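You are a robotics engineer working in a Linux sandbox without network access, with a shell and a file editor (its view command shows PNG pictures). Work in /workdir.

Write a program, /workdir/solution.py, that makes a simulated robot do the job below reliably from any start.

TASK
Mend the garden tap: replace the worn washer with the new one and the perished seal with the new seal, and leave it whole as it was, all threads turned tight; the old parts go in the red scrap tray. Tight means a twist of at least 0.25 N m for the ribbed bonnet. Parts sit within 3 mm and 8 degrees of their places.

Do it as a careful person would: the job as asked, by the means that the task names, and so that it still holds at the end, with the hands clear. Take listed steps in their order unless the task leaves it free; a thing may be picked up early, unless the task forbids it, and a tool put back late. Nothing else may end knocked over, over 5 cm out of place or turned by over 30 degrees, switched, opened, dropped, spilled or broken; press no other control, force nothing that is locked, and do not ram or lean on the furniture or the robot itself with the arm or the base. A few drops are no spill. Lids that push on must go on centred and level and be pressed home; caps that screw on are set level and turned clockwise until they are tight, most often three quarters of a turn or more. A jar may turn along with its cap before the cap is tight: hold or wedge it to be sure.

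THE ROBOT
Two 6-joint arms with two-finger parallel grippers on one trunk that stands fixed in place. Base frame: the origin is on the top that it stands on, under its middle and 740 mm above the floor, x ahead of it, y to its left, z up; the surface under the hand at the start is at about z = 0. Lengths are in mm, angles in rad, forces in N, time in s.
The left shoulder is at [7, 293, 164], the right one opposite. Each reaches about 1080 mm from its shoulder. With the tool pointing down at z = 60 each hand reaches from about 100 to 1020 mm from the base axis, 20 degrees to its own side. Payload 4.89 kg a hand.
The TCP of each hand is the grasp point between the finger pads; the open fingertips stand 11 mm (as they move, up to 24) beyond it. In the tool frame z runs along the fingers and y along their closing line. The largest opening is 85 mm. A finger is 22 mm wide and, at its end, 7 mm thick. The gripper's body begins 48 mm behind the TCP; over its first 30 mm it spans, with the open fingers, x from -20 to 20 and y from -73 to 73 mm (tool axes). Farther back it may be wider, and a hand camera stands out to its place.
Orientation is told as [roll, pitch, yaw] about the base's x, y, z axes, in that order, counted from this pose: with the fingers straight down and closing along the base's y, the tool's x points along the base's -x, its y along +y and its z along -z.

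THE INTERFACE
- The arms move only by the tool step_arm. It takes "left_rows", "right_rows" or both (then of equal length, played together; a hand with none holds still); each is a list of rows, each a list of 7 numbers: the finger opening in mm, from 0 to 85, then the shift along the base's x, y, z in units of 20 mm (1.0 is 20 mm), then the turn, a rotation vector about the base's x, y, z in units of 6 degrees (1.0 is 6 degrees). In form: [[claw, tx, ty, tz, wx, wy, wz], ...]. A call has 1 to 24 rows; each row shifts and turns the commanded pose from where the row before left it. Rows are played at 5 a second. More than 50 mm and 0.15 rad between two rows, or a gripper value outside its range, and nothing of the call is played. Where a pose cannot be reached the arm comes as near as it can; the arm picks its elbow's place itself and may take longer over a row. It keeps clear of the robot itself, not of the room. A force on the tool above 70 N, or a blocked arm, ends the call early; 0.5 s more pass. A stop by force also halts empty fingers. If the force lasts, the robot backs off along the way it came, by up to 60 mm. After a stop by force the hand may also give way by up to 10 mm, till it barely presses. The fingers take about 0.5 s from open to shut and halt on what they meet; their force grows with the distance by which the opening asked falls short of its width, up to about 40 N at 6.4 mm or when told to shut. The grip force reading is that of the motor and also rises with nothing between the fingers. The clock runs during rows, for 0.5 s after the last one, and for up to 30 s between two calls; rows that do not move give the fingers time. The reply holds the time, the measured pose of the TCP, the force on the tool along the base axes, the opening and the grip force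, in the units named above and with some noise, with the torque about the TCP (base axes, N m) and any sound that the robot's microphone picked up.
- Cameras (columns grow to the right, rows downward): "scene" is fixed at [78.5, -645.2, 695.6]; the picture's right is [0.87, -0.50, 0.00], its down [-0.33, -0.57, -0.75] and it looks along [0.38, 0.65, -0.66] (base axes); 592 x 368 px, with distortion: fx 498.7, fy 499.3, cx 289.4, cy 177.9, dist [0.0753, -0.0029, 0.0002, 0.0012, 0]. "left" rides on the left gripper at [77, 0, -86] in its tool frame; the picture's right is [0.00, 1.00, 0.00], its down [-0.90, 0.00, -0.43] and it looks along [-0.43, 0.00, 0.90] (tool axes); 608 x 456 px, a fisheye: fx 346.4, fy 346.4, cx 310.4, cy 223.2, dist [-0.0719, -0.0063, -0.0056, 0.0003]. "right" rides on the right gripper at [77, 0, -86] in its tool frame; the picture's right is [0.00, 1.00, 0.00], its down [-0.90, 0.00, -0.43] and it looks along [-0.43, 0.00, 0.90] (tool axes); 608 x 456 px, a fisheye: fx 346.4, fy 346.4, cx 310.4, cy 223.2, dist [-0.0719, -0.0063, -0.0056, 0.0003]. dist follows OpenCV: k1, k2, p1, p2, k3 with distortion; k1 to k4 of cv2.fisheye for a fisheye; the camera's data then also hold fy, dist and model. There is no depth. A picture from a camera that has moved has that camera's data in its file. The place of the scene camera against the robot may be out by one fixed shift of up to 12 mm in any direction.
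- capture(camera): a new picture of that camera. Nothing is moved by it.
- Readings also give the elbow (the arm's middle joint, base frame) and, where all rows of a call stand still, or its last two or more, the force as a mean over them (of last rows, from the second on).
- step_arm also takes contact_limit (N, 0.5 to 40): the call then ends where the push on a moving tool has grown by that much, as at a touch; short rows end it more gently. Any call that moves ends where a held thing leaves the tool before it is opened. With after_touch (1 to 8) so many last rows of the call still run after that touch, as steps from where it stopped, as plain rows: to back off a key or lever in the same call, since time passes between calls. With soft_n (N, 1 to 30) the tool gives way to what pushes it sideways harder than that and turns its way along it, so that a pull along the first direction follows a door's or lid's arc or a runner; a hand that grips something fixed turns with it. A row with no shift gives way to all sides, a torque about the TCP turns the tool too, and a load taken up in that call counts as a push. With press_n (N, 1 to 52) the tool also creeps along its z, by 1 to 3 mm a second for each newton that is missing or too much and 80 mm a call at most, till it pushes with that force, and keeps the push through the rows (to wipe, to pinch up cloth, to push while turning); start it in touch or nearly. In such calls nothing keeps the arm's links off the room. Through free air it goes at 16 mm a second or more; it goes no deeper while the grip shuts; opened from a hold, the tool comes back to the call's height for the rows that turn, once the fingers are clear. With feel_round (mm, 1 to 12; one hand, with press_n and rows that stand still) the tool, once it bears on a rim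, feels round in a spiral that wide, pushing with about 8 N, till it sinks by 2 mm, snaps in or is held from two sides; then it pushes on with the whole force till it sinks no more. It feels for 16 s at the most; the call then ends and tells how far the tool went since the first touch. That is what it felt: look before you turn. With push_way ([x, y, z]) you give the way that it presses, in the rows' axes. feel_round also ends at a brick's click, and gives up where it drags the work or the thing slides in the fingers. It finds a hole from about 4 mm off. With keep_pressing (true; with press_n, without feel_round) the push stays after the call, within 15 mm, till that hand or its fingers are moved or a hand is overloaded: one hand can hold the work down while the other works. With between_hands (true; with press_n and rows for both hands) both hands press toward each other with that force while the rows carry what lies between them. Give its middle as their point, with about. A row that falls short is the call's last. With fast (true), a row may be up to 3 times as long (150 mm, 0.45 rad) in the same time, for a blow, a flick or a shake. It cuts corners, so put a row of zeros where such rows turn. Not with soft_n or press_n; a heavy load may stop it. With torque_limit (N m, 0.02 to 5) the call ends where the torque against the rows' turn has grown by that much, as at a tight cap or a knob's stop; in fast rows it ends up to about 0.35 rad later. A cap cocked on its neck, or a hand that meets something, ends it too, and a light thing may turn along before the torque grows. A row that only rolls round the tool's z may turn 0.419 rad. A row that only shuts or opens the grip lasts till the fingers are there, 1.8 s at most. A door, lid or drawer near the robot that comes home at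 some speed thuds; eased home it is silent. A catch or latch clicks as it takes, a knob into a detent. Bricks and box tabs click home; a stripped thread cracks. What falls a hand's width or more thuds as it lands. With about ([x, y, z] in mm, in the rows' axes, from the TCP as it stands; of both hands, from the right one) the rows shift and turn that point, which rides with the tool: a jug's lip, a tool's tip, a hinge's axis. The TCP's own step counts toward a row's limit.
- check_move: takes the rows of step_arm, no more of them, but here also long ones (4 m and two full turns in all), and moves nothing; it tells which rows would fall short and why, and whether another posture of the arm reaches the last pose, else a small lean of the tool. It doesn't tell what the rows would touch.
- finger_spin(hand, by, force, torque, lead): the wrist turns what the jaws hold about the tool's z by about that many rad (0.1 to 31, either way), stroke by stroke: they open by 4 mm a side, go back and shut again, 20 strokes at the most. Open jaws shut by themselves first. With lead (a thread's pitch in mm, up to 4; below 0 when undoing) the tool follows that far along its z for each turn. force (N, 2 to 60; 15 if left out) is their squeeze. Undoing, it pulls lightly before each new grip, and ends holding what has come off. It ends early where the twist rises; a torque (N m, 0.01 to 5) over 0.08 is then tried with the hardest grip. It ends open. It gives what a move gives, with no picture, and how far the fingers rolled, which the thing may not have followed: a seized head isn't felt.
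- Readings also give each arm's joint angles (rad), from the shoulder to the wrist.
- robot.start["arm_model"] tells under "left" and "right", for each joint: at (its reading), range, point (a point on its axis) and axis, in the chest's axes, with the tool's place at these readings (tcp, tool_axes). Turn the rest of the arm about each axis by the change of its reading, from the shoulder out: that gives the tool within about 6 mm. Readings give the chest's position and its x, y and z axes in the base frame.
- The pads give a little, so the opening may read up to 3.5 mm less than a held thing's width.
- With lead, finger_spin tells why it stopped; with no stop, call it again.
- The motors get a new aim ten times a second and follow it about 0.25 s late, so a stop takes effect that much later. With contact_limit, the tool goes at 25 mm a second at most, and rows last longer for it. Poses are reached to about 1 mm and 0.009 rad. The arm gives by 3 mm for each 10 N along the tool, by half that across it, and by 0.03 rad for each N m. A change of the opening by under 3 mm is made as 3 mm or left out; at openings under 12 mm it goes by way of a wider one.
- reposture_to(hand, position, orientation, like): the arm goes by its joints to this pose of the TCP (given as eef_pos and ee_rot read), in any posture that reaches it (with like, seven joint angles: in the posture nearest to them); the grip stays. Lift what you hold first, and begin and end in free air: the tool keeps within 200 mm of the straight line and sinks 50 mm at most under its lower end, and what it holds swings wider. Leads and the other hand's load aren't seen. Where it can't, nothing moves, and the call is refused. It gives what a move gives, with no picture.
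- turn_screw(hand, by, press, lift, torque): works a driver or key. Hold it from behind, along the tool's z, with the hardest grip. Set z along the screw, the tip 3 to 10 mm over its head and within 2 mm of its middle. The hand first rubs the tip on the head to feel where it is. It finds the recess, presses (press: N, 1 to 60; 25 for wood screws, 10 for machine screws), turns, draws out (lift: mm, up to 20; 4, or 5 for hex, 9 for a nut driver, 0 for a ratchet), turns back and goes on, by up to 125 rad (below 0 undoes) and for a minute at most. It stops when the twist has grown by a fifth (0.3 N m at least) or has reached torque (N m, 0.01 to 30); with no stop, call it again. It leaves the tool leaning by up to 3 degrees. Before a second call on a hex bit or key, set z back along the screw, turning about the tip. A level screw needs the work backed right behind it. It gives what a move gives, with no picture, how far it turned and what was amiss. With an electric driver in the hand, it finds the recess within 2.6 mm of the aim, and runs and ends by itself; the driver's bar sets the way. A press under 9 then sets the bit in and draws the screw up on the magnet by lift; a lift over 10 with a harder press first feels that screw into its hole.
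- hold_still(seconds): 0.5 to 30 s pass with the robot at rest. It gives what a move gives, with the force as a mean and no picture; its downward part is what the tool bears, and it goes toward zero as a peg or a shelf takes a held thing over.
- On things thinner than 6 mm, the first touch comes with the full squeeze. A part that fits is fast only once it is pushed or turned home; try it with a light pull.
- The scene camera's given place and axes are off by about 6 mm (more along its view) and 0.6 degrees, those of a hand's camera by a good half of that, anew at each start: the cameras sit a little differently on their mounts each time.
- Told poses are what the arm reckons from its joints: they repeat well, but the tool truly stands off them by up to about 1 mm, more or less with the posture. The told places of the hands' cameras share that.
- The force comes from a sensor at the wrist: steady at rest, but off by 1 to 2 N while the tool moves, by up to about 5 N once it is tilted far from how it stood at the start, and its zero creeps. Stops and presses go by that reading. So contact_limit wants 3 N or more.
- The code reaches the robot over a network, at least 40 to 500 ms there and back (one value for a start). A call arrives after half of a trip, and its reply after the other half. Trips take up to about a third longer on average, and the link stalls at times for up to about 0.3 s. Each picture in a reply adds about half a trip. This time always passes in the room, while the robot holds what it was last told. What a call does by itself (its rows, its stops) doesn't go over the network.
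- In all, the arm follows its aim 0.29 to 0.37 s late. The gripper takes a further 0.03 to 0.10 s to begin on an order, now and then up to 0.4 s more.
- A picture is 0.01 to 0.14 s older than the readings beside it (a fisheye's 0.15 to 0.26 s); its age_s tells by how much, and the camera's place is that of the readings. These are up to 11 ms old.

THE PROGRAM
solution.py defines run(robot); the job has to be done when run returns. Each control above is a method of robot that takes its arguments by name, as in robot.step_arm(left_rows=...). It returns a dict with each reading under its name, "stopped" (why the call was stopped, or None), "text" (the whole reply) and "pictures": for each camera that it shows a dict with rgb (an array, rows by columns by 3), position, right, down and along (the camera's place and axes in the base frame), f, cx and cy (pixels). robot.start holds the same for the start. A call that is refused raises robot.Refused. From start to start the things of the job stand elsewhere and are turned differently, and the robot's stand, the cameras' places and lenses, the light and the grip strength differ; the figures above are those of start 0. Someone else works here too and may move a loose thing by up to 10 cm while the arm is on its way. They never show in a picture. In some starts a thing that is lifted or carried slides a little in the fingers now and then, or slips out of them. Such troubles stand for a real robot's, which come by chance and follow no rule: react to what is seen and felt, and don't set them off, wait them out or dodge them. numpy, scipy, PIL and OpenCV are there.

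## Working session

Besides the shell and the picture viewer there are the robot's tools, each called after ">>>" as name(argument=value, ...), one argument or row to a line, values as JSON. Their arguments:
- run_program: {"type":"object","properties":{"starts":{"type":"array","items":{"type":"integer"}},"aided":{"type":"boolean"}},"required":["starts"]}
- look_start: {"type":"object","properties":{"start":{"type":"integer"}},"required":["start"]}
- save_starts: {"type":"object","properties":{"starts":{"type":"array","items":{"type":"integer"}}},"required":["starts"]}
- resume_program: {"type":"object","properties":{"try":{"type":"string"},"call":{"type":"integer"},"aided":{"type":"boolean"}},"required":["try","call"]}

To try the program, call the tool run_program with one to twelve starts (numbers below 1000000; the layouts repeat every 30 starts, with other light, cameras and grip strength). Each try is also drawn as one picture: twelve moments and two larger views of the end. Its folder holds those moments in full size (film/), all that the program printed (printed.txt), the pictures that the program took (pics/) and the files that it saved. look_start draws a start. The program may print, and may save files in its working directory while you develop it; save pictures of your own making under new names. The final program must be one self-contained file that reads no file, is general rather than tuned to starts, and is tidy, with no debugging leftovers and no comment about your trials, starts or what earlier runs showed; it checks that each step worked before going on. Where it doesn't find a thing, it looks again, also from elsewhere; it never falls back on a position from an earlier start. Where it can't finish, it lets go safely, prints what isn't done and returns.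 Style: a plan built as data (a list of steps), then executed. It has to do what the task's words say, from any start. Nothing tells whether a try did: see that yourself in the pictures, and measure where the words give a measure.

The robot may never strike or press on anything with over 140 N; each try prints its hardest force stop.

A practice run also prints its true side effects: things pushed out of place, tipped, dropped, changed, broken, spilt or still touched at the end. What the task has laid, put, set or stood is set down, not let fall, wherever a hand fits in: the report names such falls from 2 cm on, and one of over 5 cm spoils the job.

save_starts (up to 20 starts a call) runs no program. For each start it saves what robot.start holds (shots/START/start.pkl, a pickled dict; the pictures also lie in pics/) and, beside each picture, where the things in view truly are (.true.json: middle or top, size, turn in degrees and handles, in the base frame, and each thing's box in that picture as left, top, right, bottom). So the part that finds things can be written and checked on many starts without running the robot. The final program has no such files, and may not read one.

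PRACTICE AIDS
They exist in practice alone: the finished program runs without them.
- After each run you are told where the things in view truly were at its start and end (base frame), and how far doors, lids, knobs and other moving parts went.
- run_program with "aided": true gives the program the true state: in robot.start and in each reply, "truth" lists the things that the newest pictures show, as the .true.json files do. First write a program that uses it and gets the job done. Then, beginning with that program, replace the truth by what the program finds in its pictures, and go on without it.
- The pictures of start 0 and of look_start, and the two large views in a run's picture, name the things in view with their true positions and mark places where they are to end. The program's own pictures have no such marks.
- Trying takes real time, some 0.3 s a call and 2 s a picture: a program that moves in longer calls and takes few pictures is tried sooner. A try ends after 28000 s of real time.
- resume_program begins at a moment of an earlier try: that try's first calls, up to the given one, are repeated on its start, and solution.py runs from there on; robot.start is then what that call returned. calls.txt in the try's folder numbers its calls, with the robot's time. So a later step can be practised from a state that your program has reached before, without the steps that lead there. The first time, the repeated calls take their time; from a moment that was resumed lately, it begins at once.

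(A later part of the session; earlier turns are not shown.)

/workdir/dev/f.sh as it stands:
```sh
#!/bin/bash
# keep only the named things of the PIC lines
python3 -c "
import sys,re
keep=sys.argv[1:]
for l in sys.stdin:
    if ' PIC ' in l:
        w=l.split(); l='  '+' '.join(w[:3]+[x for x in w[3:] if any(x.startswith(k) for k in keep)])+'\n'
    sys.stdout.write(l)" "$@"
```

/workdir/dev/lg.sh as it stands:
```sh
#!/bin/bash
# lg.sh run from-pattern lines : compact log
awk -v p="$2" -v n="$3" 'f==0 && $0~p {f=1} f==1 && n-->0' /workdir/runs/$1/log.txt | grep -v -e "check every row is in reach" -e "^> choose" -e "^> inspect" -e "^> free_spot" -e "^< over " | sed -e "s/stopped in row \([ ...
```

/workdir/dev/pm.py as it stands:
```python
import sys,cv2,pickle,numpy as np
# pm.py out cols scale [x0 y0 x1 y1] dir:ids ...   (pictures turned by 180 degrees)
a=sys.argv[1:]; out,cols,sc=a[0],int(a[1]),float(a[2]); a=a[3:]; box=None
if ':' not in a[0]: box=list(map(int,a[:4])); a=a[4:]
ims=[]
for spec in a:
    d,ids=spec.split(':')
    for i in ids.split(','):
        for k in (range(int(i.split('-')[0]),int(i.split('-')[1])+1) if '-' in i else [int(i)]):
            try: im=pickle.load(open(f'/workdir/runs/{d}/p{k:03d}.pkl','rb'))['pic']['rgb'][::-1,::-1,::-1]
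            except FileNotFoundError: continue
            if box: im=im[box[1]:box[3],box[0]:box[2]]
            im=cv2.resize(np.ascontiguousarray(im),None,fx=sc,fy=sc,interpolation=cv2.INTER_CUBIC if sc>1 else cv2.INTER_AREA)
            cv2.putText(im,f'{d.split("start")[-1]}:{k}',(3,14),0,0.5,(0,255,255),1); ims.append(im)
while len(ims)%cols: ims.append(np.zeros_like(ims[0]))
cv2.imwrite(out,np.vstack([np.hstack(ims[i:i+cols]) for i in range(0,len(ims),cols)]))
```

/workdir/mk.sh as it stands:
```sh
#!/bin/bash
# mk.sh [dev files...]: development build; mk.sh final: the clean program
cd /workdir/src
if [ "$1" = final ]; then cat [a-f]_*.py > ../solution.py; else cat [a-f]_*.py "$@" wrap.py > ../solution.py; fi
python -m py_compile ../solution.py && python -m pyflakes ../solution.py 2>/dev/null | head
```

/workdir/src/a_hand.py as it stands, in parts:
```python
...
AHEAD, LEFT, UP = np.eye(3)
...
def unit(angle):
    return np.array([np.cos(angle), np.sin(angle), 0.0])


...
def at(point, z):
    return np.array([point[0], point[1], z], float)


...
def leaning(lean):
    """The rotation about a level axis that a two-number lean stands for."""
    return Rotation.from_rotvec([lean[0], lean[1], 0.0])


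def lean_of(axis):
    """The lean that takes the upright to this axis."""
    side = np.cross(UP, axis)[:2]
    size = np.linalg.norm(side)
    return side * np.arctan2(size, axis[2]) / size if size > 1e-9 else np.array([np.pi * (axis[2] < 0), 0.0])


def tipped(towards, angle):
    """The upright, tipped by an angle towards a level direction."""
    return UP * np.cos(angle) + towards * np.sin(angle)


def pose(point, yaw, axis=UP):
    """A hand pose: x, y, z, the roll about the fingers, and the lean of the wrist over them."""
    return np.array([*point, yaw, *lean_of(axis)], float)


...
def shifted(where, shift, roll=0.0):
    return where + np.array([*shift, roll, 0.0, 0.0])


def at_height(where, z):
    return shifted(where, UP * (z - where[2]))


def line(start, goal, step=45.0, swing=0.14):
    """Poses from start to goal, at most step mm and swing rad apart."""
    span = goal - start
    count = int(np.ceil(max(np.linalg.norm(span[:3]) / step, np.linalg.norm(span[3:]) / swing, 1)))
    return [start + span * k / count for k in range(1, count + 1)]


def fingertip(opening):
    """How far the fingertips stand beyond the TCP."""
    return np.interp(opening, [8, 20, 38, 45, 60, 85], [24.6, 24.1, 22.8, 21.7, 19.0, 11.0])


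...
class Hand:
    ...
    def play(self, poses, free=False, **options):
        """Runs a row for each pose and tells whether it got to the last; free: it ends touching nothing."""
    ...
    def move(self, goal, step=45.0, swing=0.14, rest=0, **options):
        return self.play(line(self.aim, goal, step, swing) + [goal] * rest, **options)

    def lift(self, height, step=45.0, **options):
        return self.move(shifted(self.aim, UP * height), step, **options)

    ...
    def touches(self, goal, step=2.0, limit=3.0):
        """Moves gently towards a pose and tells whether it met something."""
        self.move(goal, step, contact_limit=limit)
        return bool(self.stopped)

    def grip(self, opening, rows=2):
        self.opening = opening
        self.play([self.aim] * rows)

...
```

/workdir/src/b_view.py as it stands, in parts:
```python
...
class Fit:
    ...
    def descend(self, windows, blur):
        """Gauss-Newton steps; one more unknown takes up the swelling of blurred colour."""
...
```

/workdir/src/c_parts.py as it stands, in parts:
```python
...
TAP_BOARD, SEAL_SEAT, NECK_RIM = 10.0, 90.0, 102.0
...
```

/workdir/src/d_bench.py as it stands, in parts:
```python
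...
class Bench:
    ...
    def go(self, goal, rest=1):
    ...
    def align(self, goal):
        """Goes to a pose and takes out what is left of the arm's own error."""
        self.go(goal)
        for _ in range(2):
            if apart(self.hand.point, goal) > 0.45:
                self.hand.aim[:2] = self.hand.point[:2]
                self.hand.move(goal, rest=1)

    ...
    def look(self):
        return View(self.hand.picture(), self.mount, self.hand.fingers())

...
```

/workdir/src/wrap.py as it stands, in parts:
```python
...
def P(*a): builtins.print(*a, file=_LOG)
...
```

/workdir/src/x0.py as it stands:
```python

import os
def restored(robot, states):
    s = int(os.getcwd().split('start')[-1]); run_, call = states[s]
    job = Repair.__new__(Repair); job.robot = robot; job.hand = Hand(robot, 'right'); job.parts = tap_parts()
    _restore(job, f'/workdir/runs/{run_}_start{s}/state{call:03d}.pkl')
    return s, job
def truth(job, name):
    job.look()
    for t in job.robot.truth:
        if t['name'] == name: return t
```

View /workdir/v/a.png

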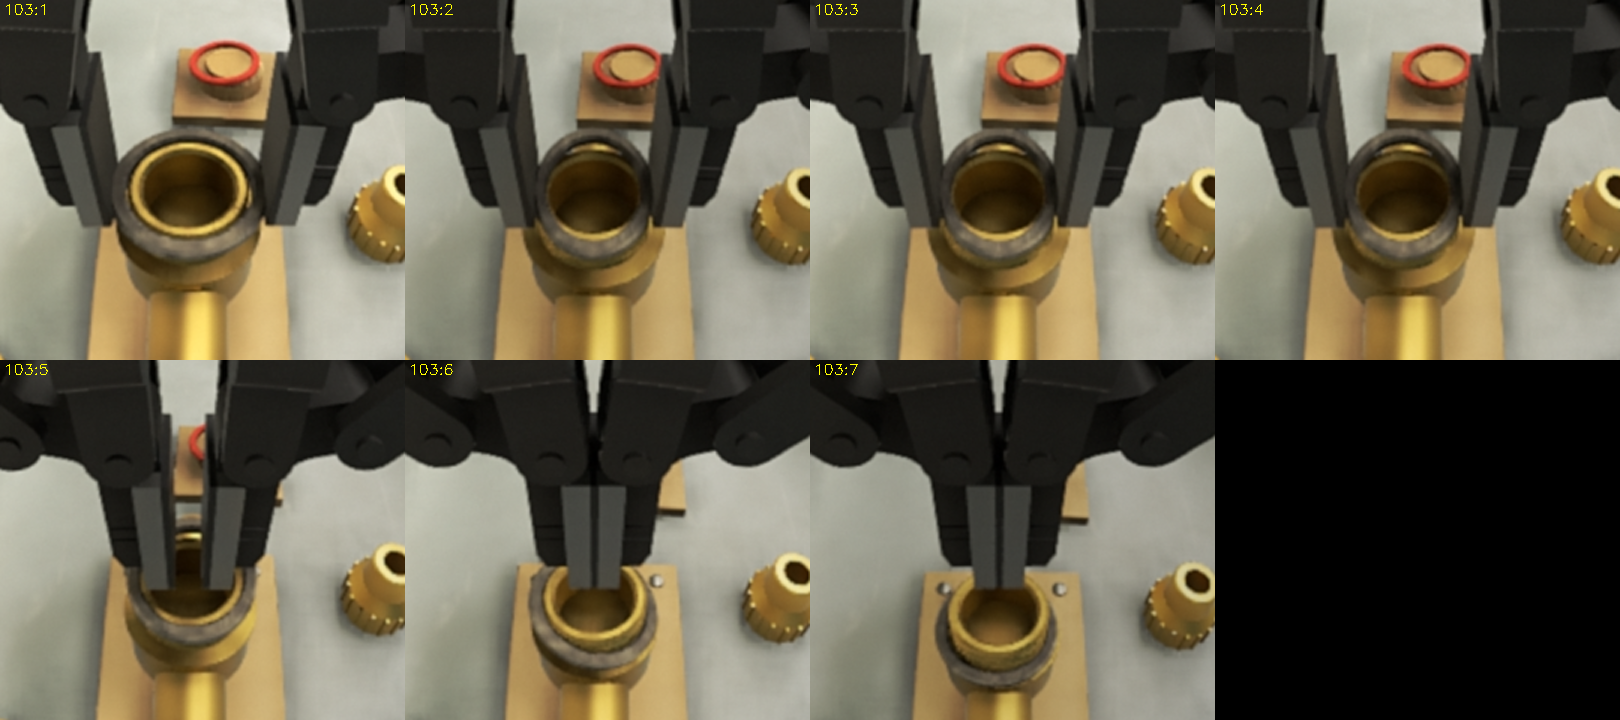

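```bash
cd /workdir; cat > src/x1.py <<'E'

def dev_run(robot):
    s, job = restored(robot, {103: ('046', 129), 109: ('046', 129), 126: ('046', 133), 128: ('046', 134)})
    hand = job.hand; over = pose(at(job.tap, 0.0), job.across)
    hand.opening = 46.0
    job.go(at_height(over, 130.0))
    job.go(at_height(over, 109.8))
    hand.grip(0.0, rows=3)
    hand.lift(3.0, step=3.0)
    hand.lift(40.0, step=40.0)
    for k in range(3):
        job.look(); hand.lift(2.0)
E
./mk.sh x0.py x1.py; for r in 004 005 006 007 008 009 010 011; do echo "== $r"; tail -c 700 runs/${r}_start0/printed.txt | cut -c1-170; done 2>/dev/null | head -90
```

```text
== 004
2.0], 'yaw': -127.0, 'tilt': 0, 'foot_top_z': [0.0, 22.0]}, 'garden tap leaflet': {'name': 'garden tap leaflet', 'centre': [560.0, -97.0, 133.0], 'size': [420.0, 193.0, 2
== 005
.0, 130.0])]
turn right t 148.8 pos [268.  -50.1 118.4] rot [-0.005, 0.002, 1.737] F [ 2.3 -2.1  3.7] T [ 0.09 -0.1  -0.04] w 38.1 gf 39.7 stop None
turn right t 150.4 pos [268.  -50.2 118.4] rot [-0.005, 0.002, 1.939] F [ 2.7 -1.8  4.4] T [-0.09 -0.16 -0.02] w 38.1 gf 39.3 stop None
turn right t 152.1 pos [268.  -50.2 118.5] rot [-0.005, 0.002, 2.14] F [ 2.2 -3.3  5.6] T [ 0.09  0.05 -0.02] w 38.1 gf 39.2 stop None
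turn right t 153.8 pos [268.  -50.2 118.6] rot [-0.005, 0.003, 2.335] F [ 2.6 -2.4  4.2] T [ 0.04  0.05 -0.04] w 38.1 gf 39.6 stop None
   TRUTH [('brass spindle', [268.0, -50.0, 125.0], -90.0, 0, [95.0, 155.0]), ('ribbed bonnet', [268.0, -50.0, 111.0], 132.0, 0, [93.0, 130.0])]
== 006
stop None
go right t 159.2 pos [266.7 -49.2 116.4] rot [0.003, -0.002, -2.475] F [ 0.3  0.  -1.1] T [0.02 0.04 0.01] w 50.0 gf 0.1 stop None
      ['right hand out of reach, approached as far as the arm can: row 5 (row 5: joint 6 at its end (1 is at the shoulder); short by 1.0 mm and 0.279 rad)']
spin right t 224.2 pos [267.8 -50.3 120.7] rot [-0.007, 0.009, -2.829] F [-0.1 -0.6 -0.5] T [ 0.08 -0.01  0.01] w 57.0 gf 0.1 stop None
      ['fingers rolled: -12.217', 'strokes: 5']
{'stopped': None, 'time': 224.2, 'fingers rolled': -12.217, 'strokes': 5}
   TRUTH [('brass spindle', [268.0, -50.0, 125.0], -90.0, 0, [95.0, 155.0]), ('ribbed bonnet', [268.0, -50.0, 115.0], 108.0, 0, [97.0, 134.0])]
== 007
rot [0.004, -0.698, 0.004] F [ 0.3  0.9 -0.8] T [-0.11 -0.05 -0.05] w 59.8 gf 0.0 stop None
go right t 307.5 pos [266.8 -49.6 199.7] rot [0.002, 0.005, -1.499] F [-0.4 -0.5 -0.2] T [ 0.06 -0.05  0.01] w 35.3 gf 0.0 stop None
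go right t 309.0 pos [266.9 -49.8 150.1] rot [0.004, 0.003, -1.497] F [ 0.4 -0.1 -0.9] T [0.02 0.06 0.01] w 35.3 gf 0.0 stop None
grip right t 311.8 pos [267.  -49.7 150.4] rot [0.004, 0.005, -1.497] F [ 0.4 -0.4 -0.5] T [0.08 0.04 0.01] w 12.9 gf 40.1 stop None
go right t 314.4 pos [266.8 -49.6 160.3] rot [0.004, 0.005, -1.497] F [-0.5 -0.2 -1.9] T [ 0.04 -0.07  0.  ] w 12.9 gf 40.0 stop None
   TRUTH [('brass spindle', [267.0, -50.0, 135.0], -90.0, 1, [104.0, 165.0])]
== 008
["stopped in row 9 (right hand): the force on the tool changed by as much as was asked; the commanded pose now lies on the row's line, as far along as the tool got"]
   TRUTH [('new washer', [268.0, -51.0, 104.0], -7.0, 0, [88.0, 121.0]), ('new seal', [307.0, -210.0, 21.0], -127.0, 0, [19.0, 23.0])]
grip right t 486.4 pos [267.1 -50.  122.5] rot [-0.003, 0.002, -1.567] F [ 0.6 -0.3 -0.5] T [0.05 0.11 0.02] w 47.9 gf 0.0 stop None
go right t 488.3 pos [266.8 -50.6 200.6] rot [-0.003, 0.002, -1.567] F [-0.1 -0.4 -1.1] T [0.08 0.   0.  ] w 47.9 gf 0.2 stop None
   TRUTH [('new washer', [268.0, -51.0, 104.0], -7.0, 0, [88.0, 121.0]), ('new seal', [307.0, -210.0, 21.0], -127.0, 0, [19.0, 23.0])]
== 009
    ["stopped in row 7 (right hand): the force on the tool changed by as much as was asked; the commanded pose now lies on the row's line, as far along as the tool got"]
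   TRUTH [('new washer', [427.0, -39.0, 16.0], 81.0, 0, [0.0, 33.0]), ('new seal', [305.0, -196.0, 19.0], -125.0, 30, [5.0, 33.0])]
grip right t 452.7 pos [268.5 -50.6 125.9] rot [0.0, -0.002, -1.572] F [-0.2 -0.7 -0.2] T [ 0.1  -0.01  0.01] w 47.9 gf 0.0 stop None
go right t 454.6 pos [268.4 -50.9 200.1] rot [0.0, -0.002, -1.572] F [-0.7 -0.7 -0.7] T [ 0.11 -0.1   0.  ] w 47.9 gf 0.1 stop None
   TRUTH [('new washer', [427.0, -39.0, 16.0], 81.0, 0, [0.0, 33.0]), ('new seal', [305.0, -196.0, 19.0], -125.0, 30, [5.0, 33.0])]
== 010
0 stop None
   TRUTH [('new seal', [307.0, -209.0, 21.0], -127.0, 0, [19.0, 23.0]), ('single bobbin block', [307.0, -209.0, 11.0], -127.0, 0, [0.0, 22.0])]
go right t 438.9 pos [ 307.  -208.7   51.4] rot [0.0, 0.002, 0.0] F [ 0.4 -0.6 -0.8] T [0.12 0.07 0.  ] w 36.4 gf 0.1 stop None
   TRUTH [('new seal', [307.0, -209.0, 21.0], -127.0, 0, [19.0, 23.0]), ('single bobbin block', [307.0, -209.0, 11.0], -127.0, 0, [0.0, 22.0])]
go right t 441.5 pos [ 307.1 -208.5   57.9] rot [0.0, 0.002, 0.0] F [ 0.  -0.5 -0.4] T [0.07 0.   0.  ] w 36.4 gf 0.0 stop None
   TRUTH [('new seal', [307.0, -209.0, 21.0], -127.0, 0, [19.0, 23.0]), ('single bobbin block', [307.0, -209.0, 11.0], -127.0, 0, [0.0, 22.0])]
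== 011
stopped in row 13 (right hand): the force on the tool changed by as much as was asked; the commanded pose now lies on the row's line, as far along as the tool got"]
   TRUTH [('new washer', [427.0, -39.0, 16.0], 81.0, 0, [0.0, 33.0]), ('new seal', [306.0, -208.0, 22.0], -123.0, 3, [19.0, 25.0])]
grip right t 465.9 pos [268.3 -50.  114.5] rot [-0.002, -0.004, -1.569] F [ 0.  -0.3  0. ] T [0.06 0.01 0.01] w 48.6 gf 0.0 stop None
go right t 468.0 pos [268.3 -49.9 199.6] rot [-0.002, -0.004, -1.569] F [ 0.2 -0.6 -0.1] T [0.1  0.04 0.  ] w 48.6 gf 0.1 stop None
   TRUTH [('new seal', [306.0, -208.0, 22.0], -123.0, 3, [19.0, 25.0]), ('perished seal', [267.0, -50.0, 90.0], -90.0, 0, [88.0, 92.0])]
```

>>> resume_program(
  try="046_start103",
  call=129,
  aided=true,
)

```text
start 103: the program ran to its end; ended at 226 s after 11 calls; force stops 0; side effects: tap seal worn was dropped, not set down; picture: runs/050_start103/film.png
truly, at the start (base frame, mm): new washer middle [353.0, -29.0, 16.0], turned 37.0 degrees; new seal middle [248.0, -195.0, 21.0], turned -92.0 degrees; ribbed bonnet middle [268.0, -50.0, 110.0], turned -90.0 degrees; blue handwheel middle [268.0, -50.0, 152.0], turned -90.0 degrees; perished seal middle [268.0, -50.0, 90.0], turned -90.0 degrees; tap scrap top [288.0, 200.0, 4.0], turned -90.0 degrees; steel parts dish middle [648.0, -570.0, 21.0], turned -90.0 degrees; lid middle [678.0, 430.0, 153.0], turned -90.0 degrees; garden tap leaflet middle [504.0, -183.0, 133.0], turned -93.0 degrees; penetrating oil can middle [678.0, 430.0, 81.0], turned -90.0 degrees; red scrap tray middle [288.0, 200.0, 11.0], turned -90.0 degrees
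truly, at the end (base frame, mm): new washer middle [353.0, -29.0, 16.0], turned 37.0 degrees; new seal middle [252.0, -195.0, 22.0], turned -92.0 degrees; brass spindle middle [175.0, 73.0, 30.0], turned 0.0 degrees; ribbed bonnet middle [175.0, -104.0, 19.0], turned 130.0 degrees; blue handwheel middle [168.0, -15.0, 11.0], turned 15.0 degrees; worn washer middle [287.0, 230.0, 20.0], turned -60.0 degrees; perished seal middle [309.0, -22.0, 11.0], turned -38.0 degrees; tap scrap top [288.0, 200.0, 4.0], turned -90.0 degrees; single bobbin block middle [248.0, -195.0, 11.0], turned -92.0 degrees; garden tap leaflet middle [504.0, -183.0, 133.0], turned -93.0 degrees; red scrap tray middle [288.0, 200.0, 11.0], turned -90.0 degrees
```

```bash
cd /workdir; dev/lg.sh 050_start103 "" 40 300 | dev/f.sh perseal | cut -c1-170; python dev/pm.py v/a.png 3 1.5 170 40 440 280 050_start103:1-3
```

```text
  #1 step10 t219 [267.5,-50.8,130.3] [~,-1.556] F [0.5,-0.1,-0.2] Tz 0.01 w 45.6  
  #2 step2 t220 [267.7,-50.7,109.9] [~,-1.556] F [0.7,0.5,-0.1] Tz 0.03 w 45.6  
  #3 step3 t221 [267.7,-50.7,109.8] [~,-1.556] F [0.9,0.6,0.1] Tz 0.04 w 36.8  
  #4 step1 t222 [267.7,-50.9,112.9] [~,-1.556] F [0.9,0.5,-0.8] Tz 0.05 w 36.8  
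  #5 step1 t223 [267.7,-50.9,152.7] [~,-1.557] F [0.7,0.1,-0.6] Tz -0.02 w 0.0  ['stopped in row 1 (right hand): the held thing left the tool; the commanded pose is now t
  #6 PIC 1 perseal[289,-41,74]/81
  #7 step1 t224 [267.9,-50.8,154.7] [~,-1.557] F [0.4,-0.1,-0.6] Tz 0.0 w 0.0  
  #8 PIC 2 perseal[309,-22,11]/31
  #9 step1 t225 [267.8,-50.8,156.8] [~,-1.557] F [0.3,-0.3,0.2] Tz 0.01 w 0.0  
  #10 PIC 3 perseal[309,-22,11]/31
  #11 step1 t226 [267.7,-50.8,158.9] [~,-1.557] F [0.6,0.0,-0.4] Tz -0.02 w 0.0  
```

View /workdir/v/a.png

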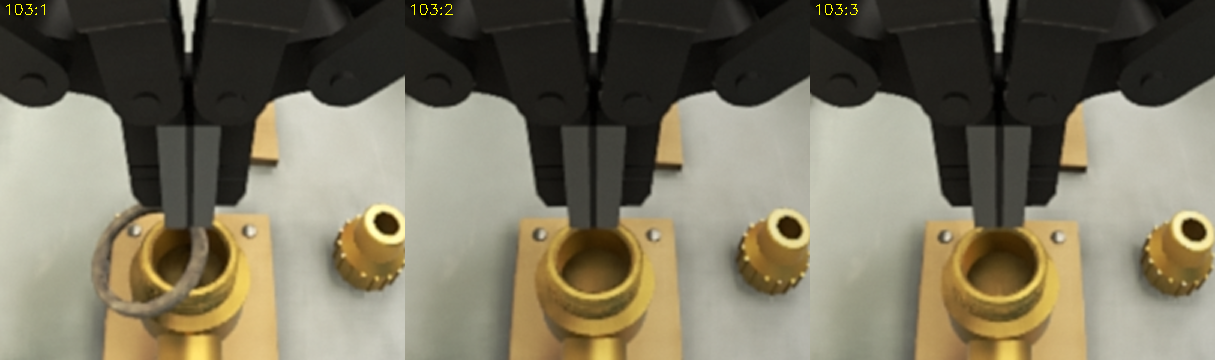

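```bash
cd /workdir; cat > src/x1.py <<'E'

def perch(job, theta, d, err, zc=100.5):
    hand = job.hand; tap = job.tap + err; over = pose(at(tap, 0.0), job.across)
    hand.opening = 46.0
    job.go(at_height(over, 130.0))
    job.go(at_height(over, 109.8))
    hand.grip(33.0, rows=3)
    centre, low, hang = at(tap, zc), unit(job.heading), hand.point[2] - 90.0
    hand.move(at_height(hand.aim, centre[2] + hang), step=3.0)
    drift = at(hand.aim[:3] - tap, 0.0)
    slants = [(share, tipped(low, np.radians(theta) * share)) for share in np.linspace(0, 1, 7)[1:]]
    hand.play([pose(centre + drift + d * share ** 2 * low + hang * axis, job.across, axis) for share, axis in slants])
    hand.lift(-1.5, rest=1)
    hand.grip(44.0)
    hand.lift(30.0)
    return truth(job, 'perished seal')

def corner(job, r, err):
    hand = job.hand; low, side = unit(job.heading), unit(job.home)
    axis = tipped(side, 0.44); edge = tipped(side, 0.44 + np.pi / 2)
    point = at(job.tap + err - r * low + 2.2 * side, NECK_RIM)
    goal = pose(point - 11 * edge + fingertip(44.0) * axis, job.home, axis)
    hand.opening = 44.0
    job.align(shifted(goal, 14 * UP))
    job.descend(shifted(goal, -5 * UP), slow=10.0)
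    dz = hand.point[2] - goal[2]
    f0 = hand.force.copy()
    hand.move(shifted(hand.aim, (fingertip(5.0) - fingertip(44.0)) * axis + 0.4 * UP), rest=1)
    hand.grip(0.0)
    out = [round(dz, 1), hand.force - f0, hand.width]
    back = hand.aim.copy()
    hand.play(line(hand.aim, shifted(hand.aim, 6 * UP + 1.0 * low), 3.0) + line(shifted(hand.aim, 6 * UP + low), shifted(hand.aim, 26 * UP + 2 * low), 7.0))
    t = truth(job, 'perished seal')
    out += [hand.width, t['centre'], t['tilt']]
    if hand.width < 2: return out, False
    job.descend(shifted(back, 1.0 * low), slow=10.0)
    hand.grip(13.0); hand.lift(25.0, step=10.0)
    return out, True

def reseat(job, t):
    hand = job.hand; c = np.array(t['centre']); ax = tipped(unit(job.heading), np.radians(t['tilt'])); yaw = job.across
    hand.opening = 46.0
    job.go(pose(c + 50 * ax, yaw, ax)); job.go(pose(c + 17 * ax, yaw, ax)); hand.grip(33.0, rows=3)
    poses = []
    for share in np.linspace(0, 1, 7):
        axis = leaning(lean_of(ax) * (1 - share)).apply(UP)
        poses.append(pose(at(job.tap + (c - job.tap) * (1 - share) ** 2, c[2] + 1 + 1.5 * share) + 17 * axis, yaw, axis))
    hand.play(poses + poses[-1:]); hand.touches(at_height(hand.aim, 110.0), limit=5.0); hand.grip(44.0); hand.lift(25.0, step=13.0)
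    return truth(job, 'perished seal')

def dev_run(robot):
    s, job = restored(robot, {103: ('046', 129), 109: ('046', 129), 126: ('046', 133), 128: ('046', 134)})
    for e in [(0, 0), (0, 1), (0, -1), (1, 0), (-1, 0)]:
        err = at(e, 0.0)
        t = perch(job, 25, 2.8, err)
        out, ok = corner(job, 13.0, err)
        t2 = truth(job, 'perished seal')
        P('RESULT', e, 'perch', t['centre'], t['tilt'], t['yaw'], 'grip', *out, 'after', t2['centre'], t2['tilt'])
        if not ok: break
        t3 = reseat(job, t2)
        if t3['centre'][2] != 90: P('RESULT reseat', t3['centre'], t3['tilt']); break
E
./mk.sh x0.py x1.py
```

```text
(no output)
```

>>> resume_program(
  try="046_start103",
  call=129,
  aided=true,
)

```text
start 103: the program ran to its end; ended at 414 s after 132 calls; force stops 0; side effects: none; picture: runs/051_start103/film.png
truly, at the start (base frame, mm): new washer middle [353.0, -29.0, 16.0], turned 37.0 degrees; new seal middle [248.0, -195.0, 21.0], turned -92.0 degrees; ribbed bonnet middle [268.0, -50.0, 110.0], turned -90.0 degrees; blue handwheel middle [268.0, -50.0, 152.0], turned -90.0 degrees; perished seal middle [268.0, -50.0, 90.0], turned -90.0 degrees; tap scrap top [288.0, 200.0, 4.0], turned -90.0 degrees; steel parts dish middle [648.0, -570.0, 21.0], turned -90.0 degrees; lid middle [678.0, 430.0, 153.0], turned -90.0 degrees; garden tap leaflet middle [504.0, -183.0, 133.0], turned -93.0 degrees; penetrating oil can middle [678.0, 430.0, 81.0], turned -90.0 degrees; red scrap tray middle [288.0, 200.0, 11.0], turned -90.0 degrees
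truly, at the end (base frame, mm): new seal middle [252.0, -195.0, 22.0], turned -92.0 degrees; brass spindle middle [175.0, 73.0, 30.0], turned 0.0 degrees; ribbed bonnet middle [175.0, -104.0, 19.0], turned 130.0 degrees; blue handwheel middle [168.0, -15.0, 11.0], turned 15.0 degrees; worn washer middle [287.0, 230.0, 20.0], turned -60.0 degrees; perished seal middle [268.0, -50.0, 97.0], turned -91.0 degrees; tap scrap top [288.0, 200.0, 4.0], turned -90.0 degrees; single bobbin block middle [248.0, -195.0, 11.0], turned -92.0 degrees; garden tap leaflet middle [504.0, -183.0, 133.0], turned -93.0 degrees; red scrap tray middle [288.0, 200.0, 11.0], turned -90.0 degrees
```

```bash
cd /workdir; grep -h RESULT runs/051*/log.txt; python dev/pm.py v/a.png 5 1.3 170 40 440 280 051_start103:2,6,10,14,18
```

```text
RESULT (0, 0) perch [268.0, -49.0, 99.0] 28 -91.0 grip -0.2 [ 0.7  0.2 -0.6] 4.4 4.4 [268.0, -47.0, 125.0] 27 after [268.0, -49.0, 98.0] 28
RESULT (0, 1) perch [268.0, -49.0, 99.0] 26 -89.0 grip -0.3 [ 0.8 -3.2 -0.7] 4.4 3.2 [267.0, -44.0, 131.0] 1 after [268.0, -45.0, 99.0] 33
RESULT (0, -1) perch [268.0, -48.0, 99.0] 29 -87.0 grip -0.2 [ 0.1  0.  -0.3] 3.6 3.6 [268.0, -47.0, 125.0] 20 after [268.0, -49.0, 98.0] 25
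RESULT (1, 0) perch [268.0, -48.0, 99.0] 29 -87.0 grip -0.1 [ 2.2 -0.7 -0.7] 3.6 3.6 [268.0, -46.0, 127.0] 14 after [268.0, -51.0, 90.0] 0
RESULT (-1, 0) perch [268.0, -50.0, 97.0] 20 -92.0 grip -0.2 [ 1.8 -1.9  1.5] 0.0 0.0 [268.0, -50.0, 97.0] 19 after [268.0, -50.0, 97.0] 19
```

View /workdir/v/a.png

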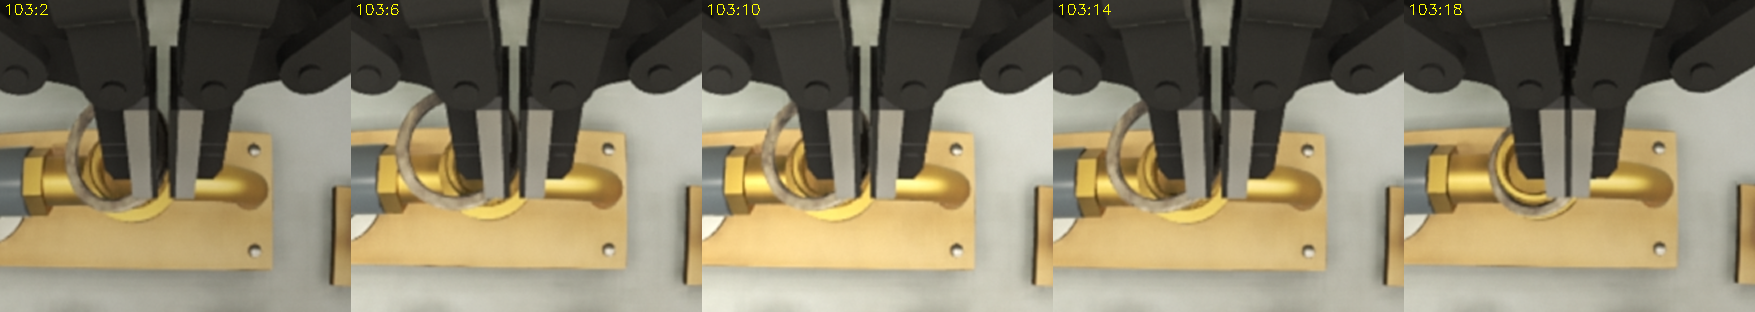

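```bash
cd /workdir && ls src dev && cat mk.sh && wc -l src/*.py && cat src/a_hand.py
```

```text
dev:
base.py
crop.py
e1.py
e10.py
e11.py
e12.py
e13.py
e14.py
e15.py
e16.py
e2.py
e3.py
e4.py
e5.py
e6.py
e7.py
e8.py
e9.py
f.sh
lay.py
lg.sh
m1.py
m10.py
m11.py
m12.py
m13.py
m14.py
m15.py
m2.py
m3.py
m4.py
m5.py
m6.py
m7.py
m8.py
m9.py
mont.py
mount0.npy
mounts.pkl
pm.py
t1.py
t2.py
t3.py
t4.py
t5.py
t6.py
t7.py
t8.py
t9.py
vl.py

src:
a_hand.py
b_view.py
c_parts.py
d1.py
d_bench.py
e_repair.py
wrap.py
x0.py
x1.py
#!/bin/bash
# mk.sh [dev files...]: development build; mk.sh final: the clean program
cd /workdir/src
if [ "$1" = final ]; then cat [a-f]_*.py > ../solution.py; else cat [a-f]_*.py "$@" wrap.py > ../solution.py; fi
python -m py_compile ../solution.py && python -m pyflakes ../solution.py 2>/dev/null | head
  172 src/a_hand.py
  284 src/b_view.py
   37 src/c_parts.py
   18 src/d1.py
  330 src/d_bench.py
  480 src/e_repair.py
   79 src/wrap.py
   11 src/x0.py
   61 src/x1.py
 1472 total
"""Mends the garden tap with the right arm and its camera.

Lengths are in mm, angles in rad, forces in N. The tap is stripped from the top down, the old
washer and seal go to the scrap tray, the new ones go in, and the tap is closed again.
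"""
import cv2
import numpy as np
from scipy import ndimage
from scipy.optimize import least_squares
from scipy.spatial.transform import Rotation

AHEAD, LEFT, UP = np.eye(3)
LEVEL = (AHEAD, LEFT)


class Trouble(Exception):
    """A step did not work."""


# ------------------------------------------------------------------------------------ geometry

def unit(angle):
    return np.array([np.cos(angle), np.sin(angle), 0.0])


def bearing(vector):
    return np.arctan2(vector[1], vector[0])


def at(point, z):
    return np.array([point[0], point[1], z], float)


def apart(first, second):
    """The distance between two points as seen from above."""
    return np.hypot(first[0] - second[0], first[1] - second[1])


def wrap(angle, period=2 * np.pi):
    return (angle + period / 2) % period - period / 2


def leaning(lean):
    """The rotation about a level axis that a two-number lean stands for."""
    return Rotation.from_rotvec([lean[0], lean[1], 0.0])


def lean_of(axis):
    """The lean that takes the upright to this axis."""
    side = np.cross(UP, axis)[:2]
    size = np.linalg.norm(side)
    return side * np.arctan2(size, axis[2]) / size if size > 1e-9 else np.array([np.pi * (axis[2] < 0), 0.0])


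def tipped(towards, angle):
    """The upright, tipped by an angle towards a level direction."""
    return UP * np.cos(angle) + towards * np.sin(angle)


def pose(point, yaw, axis=UP):
    """A hand pose: x, y, z, the roll about the fingers, and the lean of the wrist over them."""
    return np.array([*point, yaw, *lean_of(axis)], float)


def turn_of(where):
    return leaning(where[4:]) * Rotation.from_rotvec(UP * where[3])


def pose_from(point, turn, near_yaw):
    axis = turn.apply(UP)
    yaw = (leaning(lean_of(axis)).inv() * turn).as_rotvec()[2]
    return pose(point, near_yaw + wrap(yaw - near_yaw), axis)


def shifted(where, shift, roll=0.0):
    return where + np.array([*shift, roll, 0.0, 0.0])


def at_height(where, z):
    return shifted(where, UP * (z - where[2]))


def line(start, goal, step=45.0, swing=0.14):
    """Poses from start to goal, at most step mm and swing rad apart."""
    span = goal - start
    count = int(np.ceil(max(np.linalg.norm(span[:3]) / step, np.linalg.norm(span[3:]) / swing, 1)))
    return [start + span * k / count for k in range(1, count + 1)]


def fingertip(opening):
    """How far the fingertips stand beyond the TCP."""
    return np.interp(opening, [8, 20, 38, 45, 60, 85], [24.6, 24.1, 22.8, 21.7, 19.0, 11.0])


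# ---------------------------------------------------------------------------------------- arm

class Hand:
    """One arm: keeps its commanded pose (aim) and turns poses into rows."""

    def __init__(self, robot, side):
        self.robot, self.side = robot, side
        self.aim = np.zeros(6)
        self.read(robot.start, trust=1.0)
        self.opening = min(85.0, self.width)

    def read(self, reply, trust):
        """Takes in a reply; trust is how far the aim is drawn to the measured pose."""
        self.stopped, self.text = reply["stopped"], reply["text"]
        self.width = reply[f"{self.side}_width"]
        self.force = np.array(reply[f"{self.side}_wrist_force"])
        self.torque = np.array(reply[f"{self.side}_torque"])
        self.point = np.array(reply[f"{self.side}_eef_pos"])
        self.turn = Rotation.from_euler("xyz", reply[f"{self.side}_ee_rot"])
        self.pose = pose_from(self.point, self.turn, self.aim[3])
        self.aim = self.aim + trust * (self.pose - self.aim)

    def rows(self, poses):
        rows, last = [], self.aim
        for where in poses:
            turn = (turn_of(where) * turn_of(last).inv()).as_rotvec() / np.radians(6)
            rows.append([float(v) for v in (self.opening, *(where[:3] - last[:3]) / 20, *turn)])
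            last = where
        return {f"{self.side}_rows": rows}

    def play(self, poses, free=False, **options):
        """Runs a row for each pose and tells whether it got to the last; free: it ends touching nothing."""
        heard = ""
        for first in range(0, len(poses), 24):
            part, yaw = poses[first:first + 24], self.aim[3]
            reply = self.robot.step_arm(**self.rows(part), **options)
            short = bool(reply["stopped"]) or "out of reach" in reply["text"]
            self.aim = np.array(part[-1], float)
            if short:
                self.aim[3] = (yaw + self.aim[3]) / 2
            self.read(reply, trust=1.0 if short else 0.5 if free else 0.0)
            self.text = heard = heard + self.text
            if short:
                return False
        return True

    def move(self, goal, step=45.0, swing=0.14, rest=0, **options):
        return self.play(line(self.aim, goal, step, swing) + [goal] * rest, **options)

    def lift(self, height, step=45.0, **options):
        return self.move(shifted(self.aim, UP * height), step, **options)

    def roll(self, angle, rise=0.0, swing=0.39, **options):
        return self.move(shifted(self.aim, UP * rise, angle), swing=swing, **options)

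    def touches(self, goal, step=2.0, limit=3.0):
        """Moves gently towards a pose and tells whether it met something."""
        self.move(goal, step, contact_limit=limit)
        return bool(self.stopped)

    def grip(self, opening, rows=2):
        self.opening = opening
        self.play([self.aim] * rows)

    def reaches(self, *waypoints):
        poses = [self.aim]
        for goal in waypoints:
            poses += line(poses[-1], goal, step=400.0, swing=1.0)
        return "fall short" not in self.robot.check_move(**self.rows(poses[1:]))["text"]

    def fingers(self):
        """The corners of both fingers, which hide what lies behind them."""
        inner, tip = self.width / 2, fingertip(self.width)
        corners = np.array([(x, y, z) for x in (-11.5, 11.5) for y in (inner - 0.5, inner + 9) for z in (-tip - 0.5, 30)])
        return [self.point + self.turn.apply(corners * [1, side, 1]) for side in (1, -1)]

    def picture(self):
        return self.robot.capture(camera=self.side)["pictures"][self.side]
```

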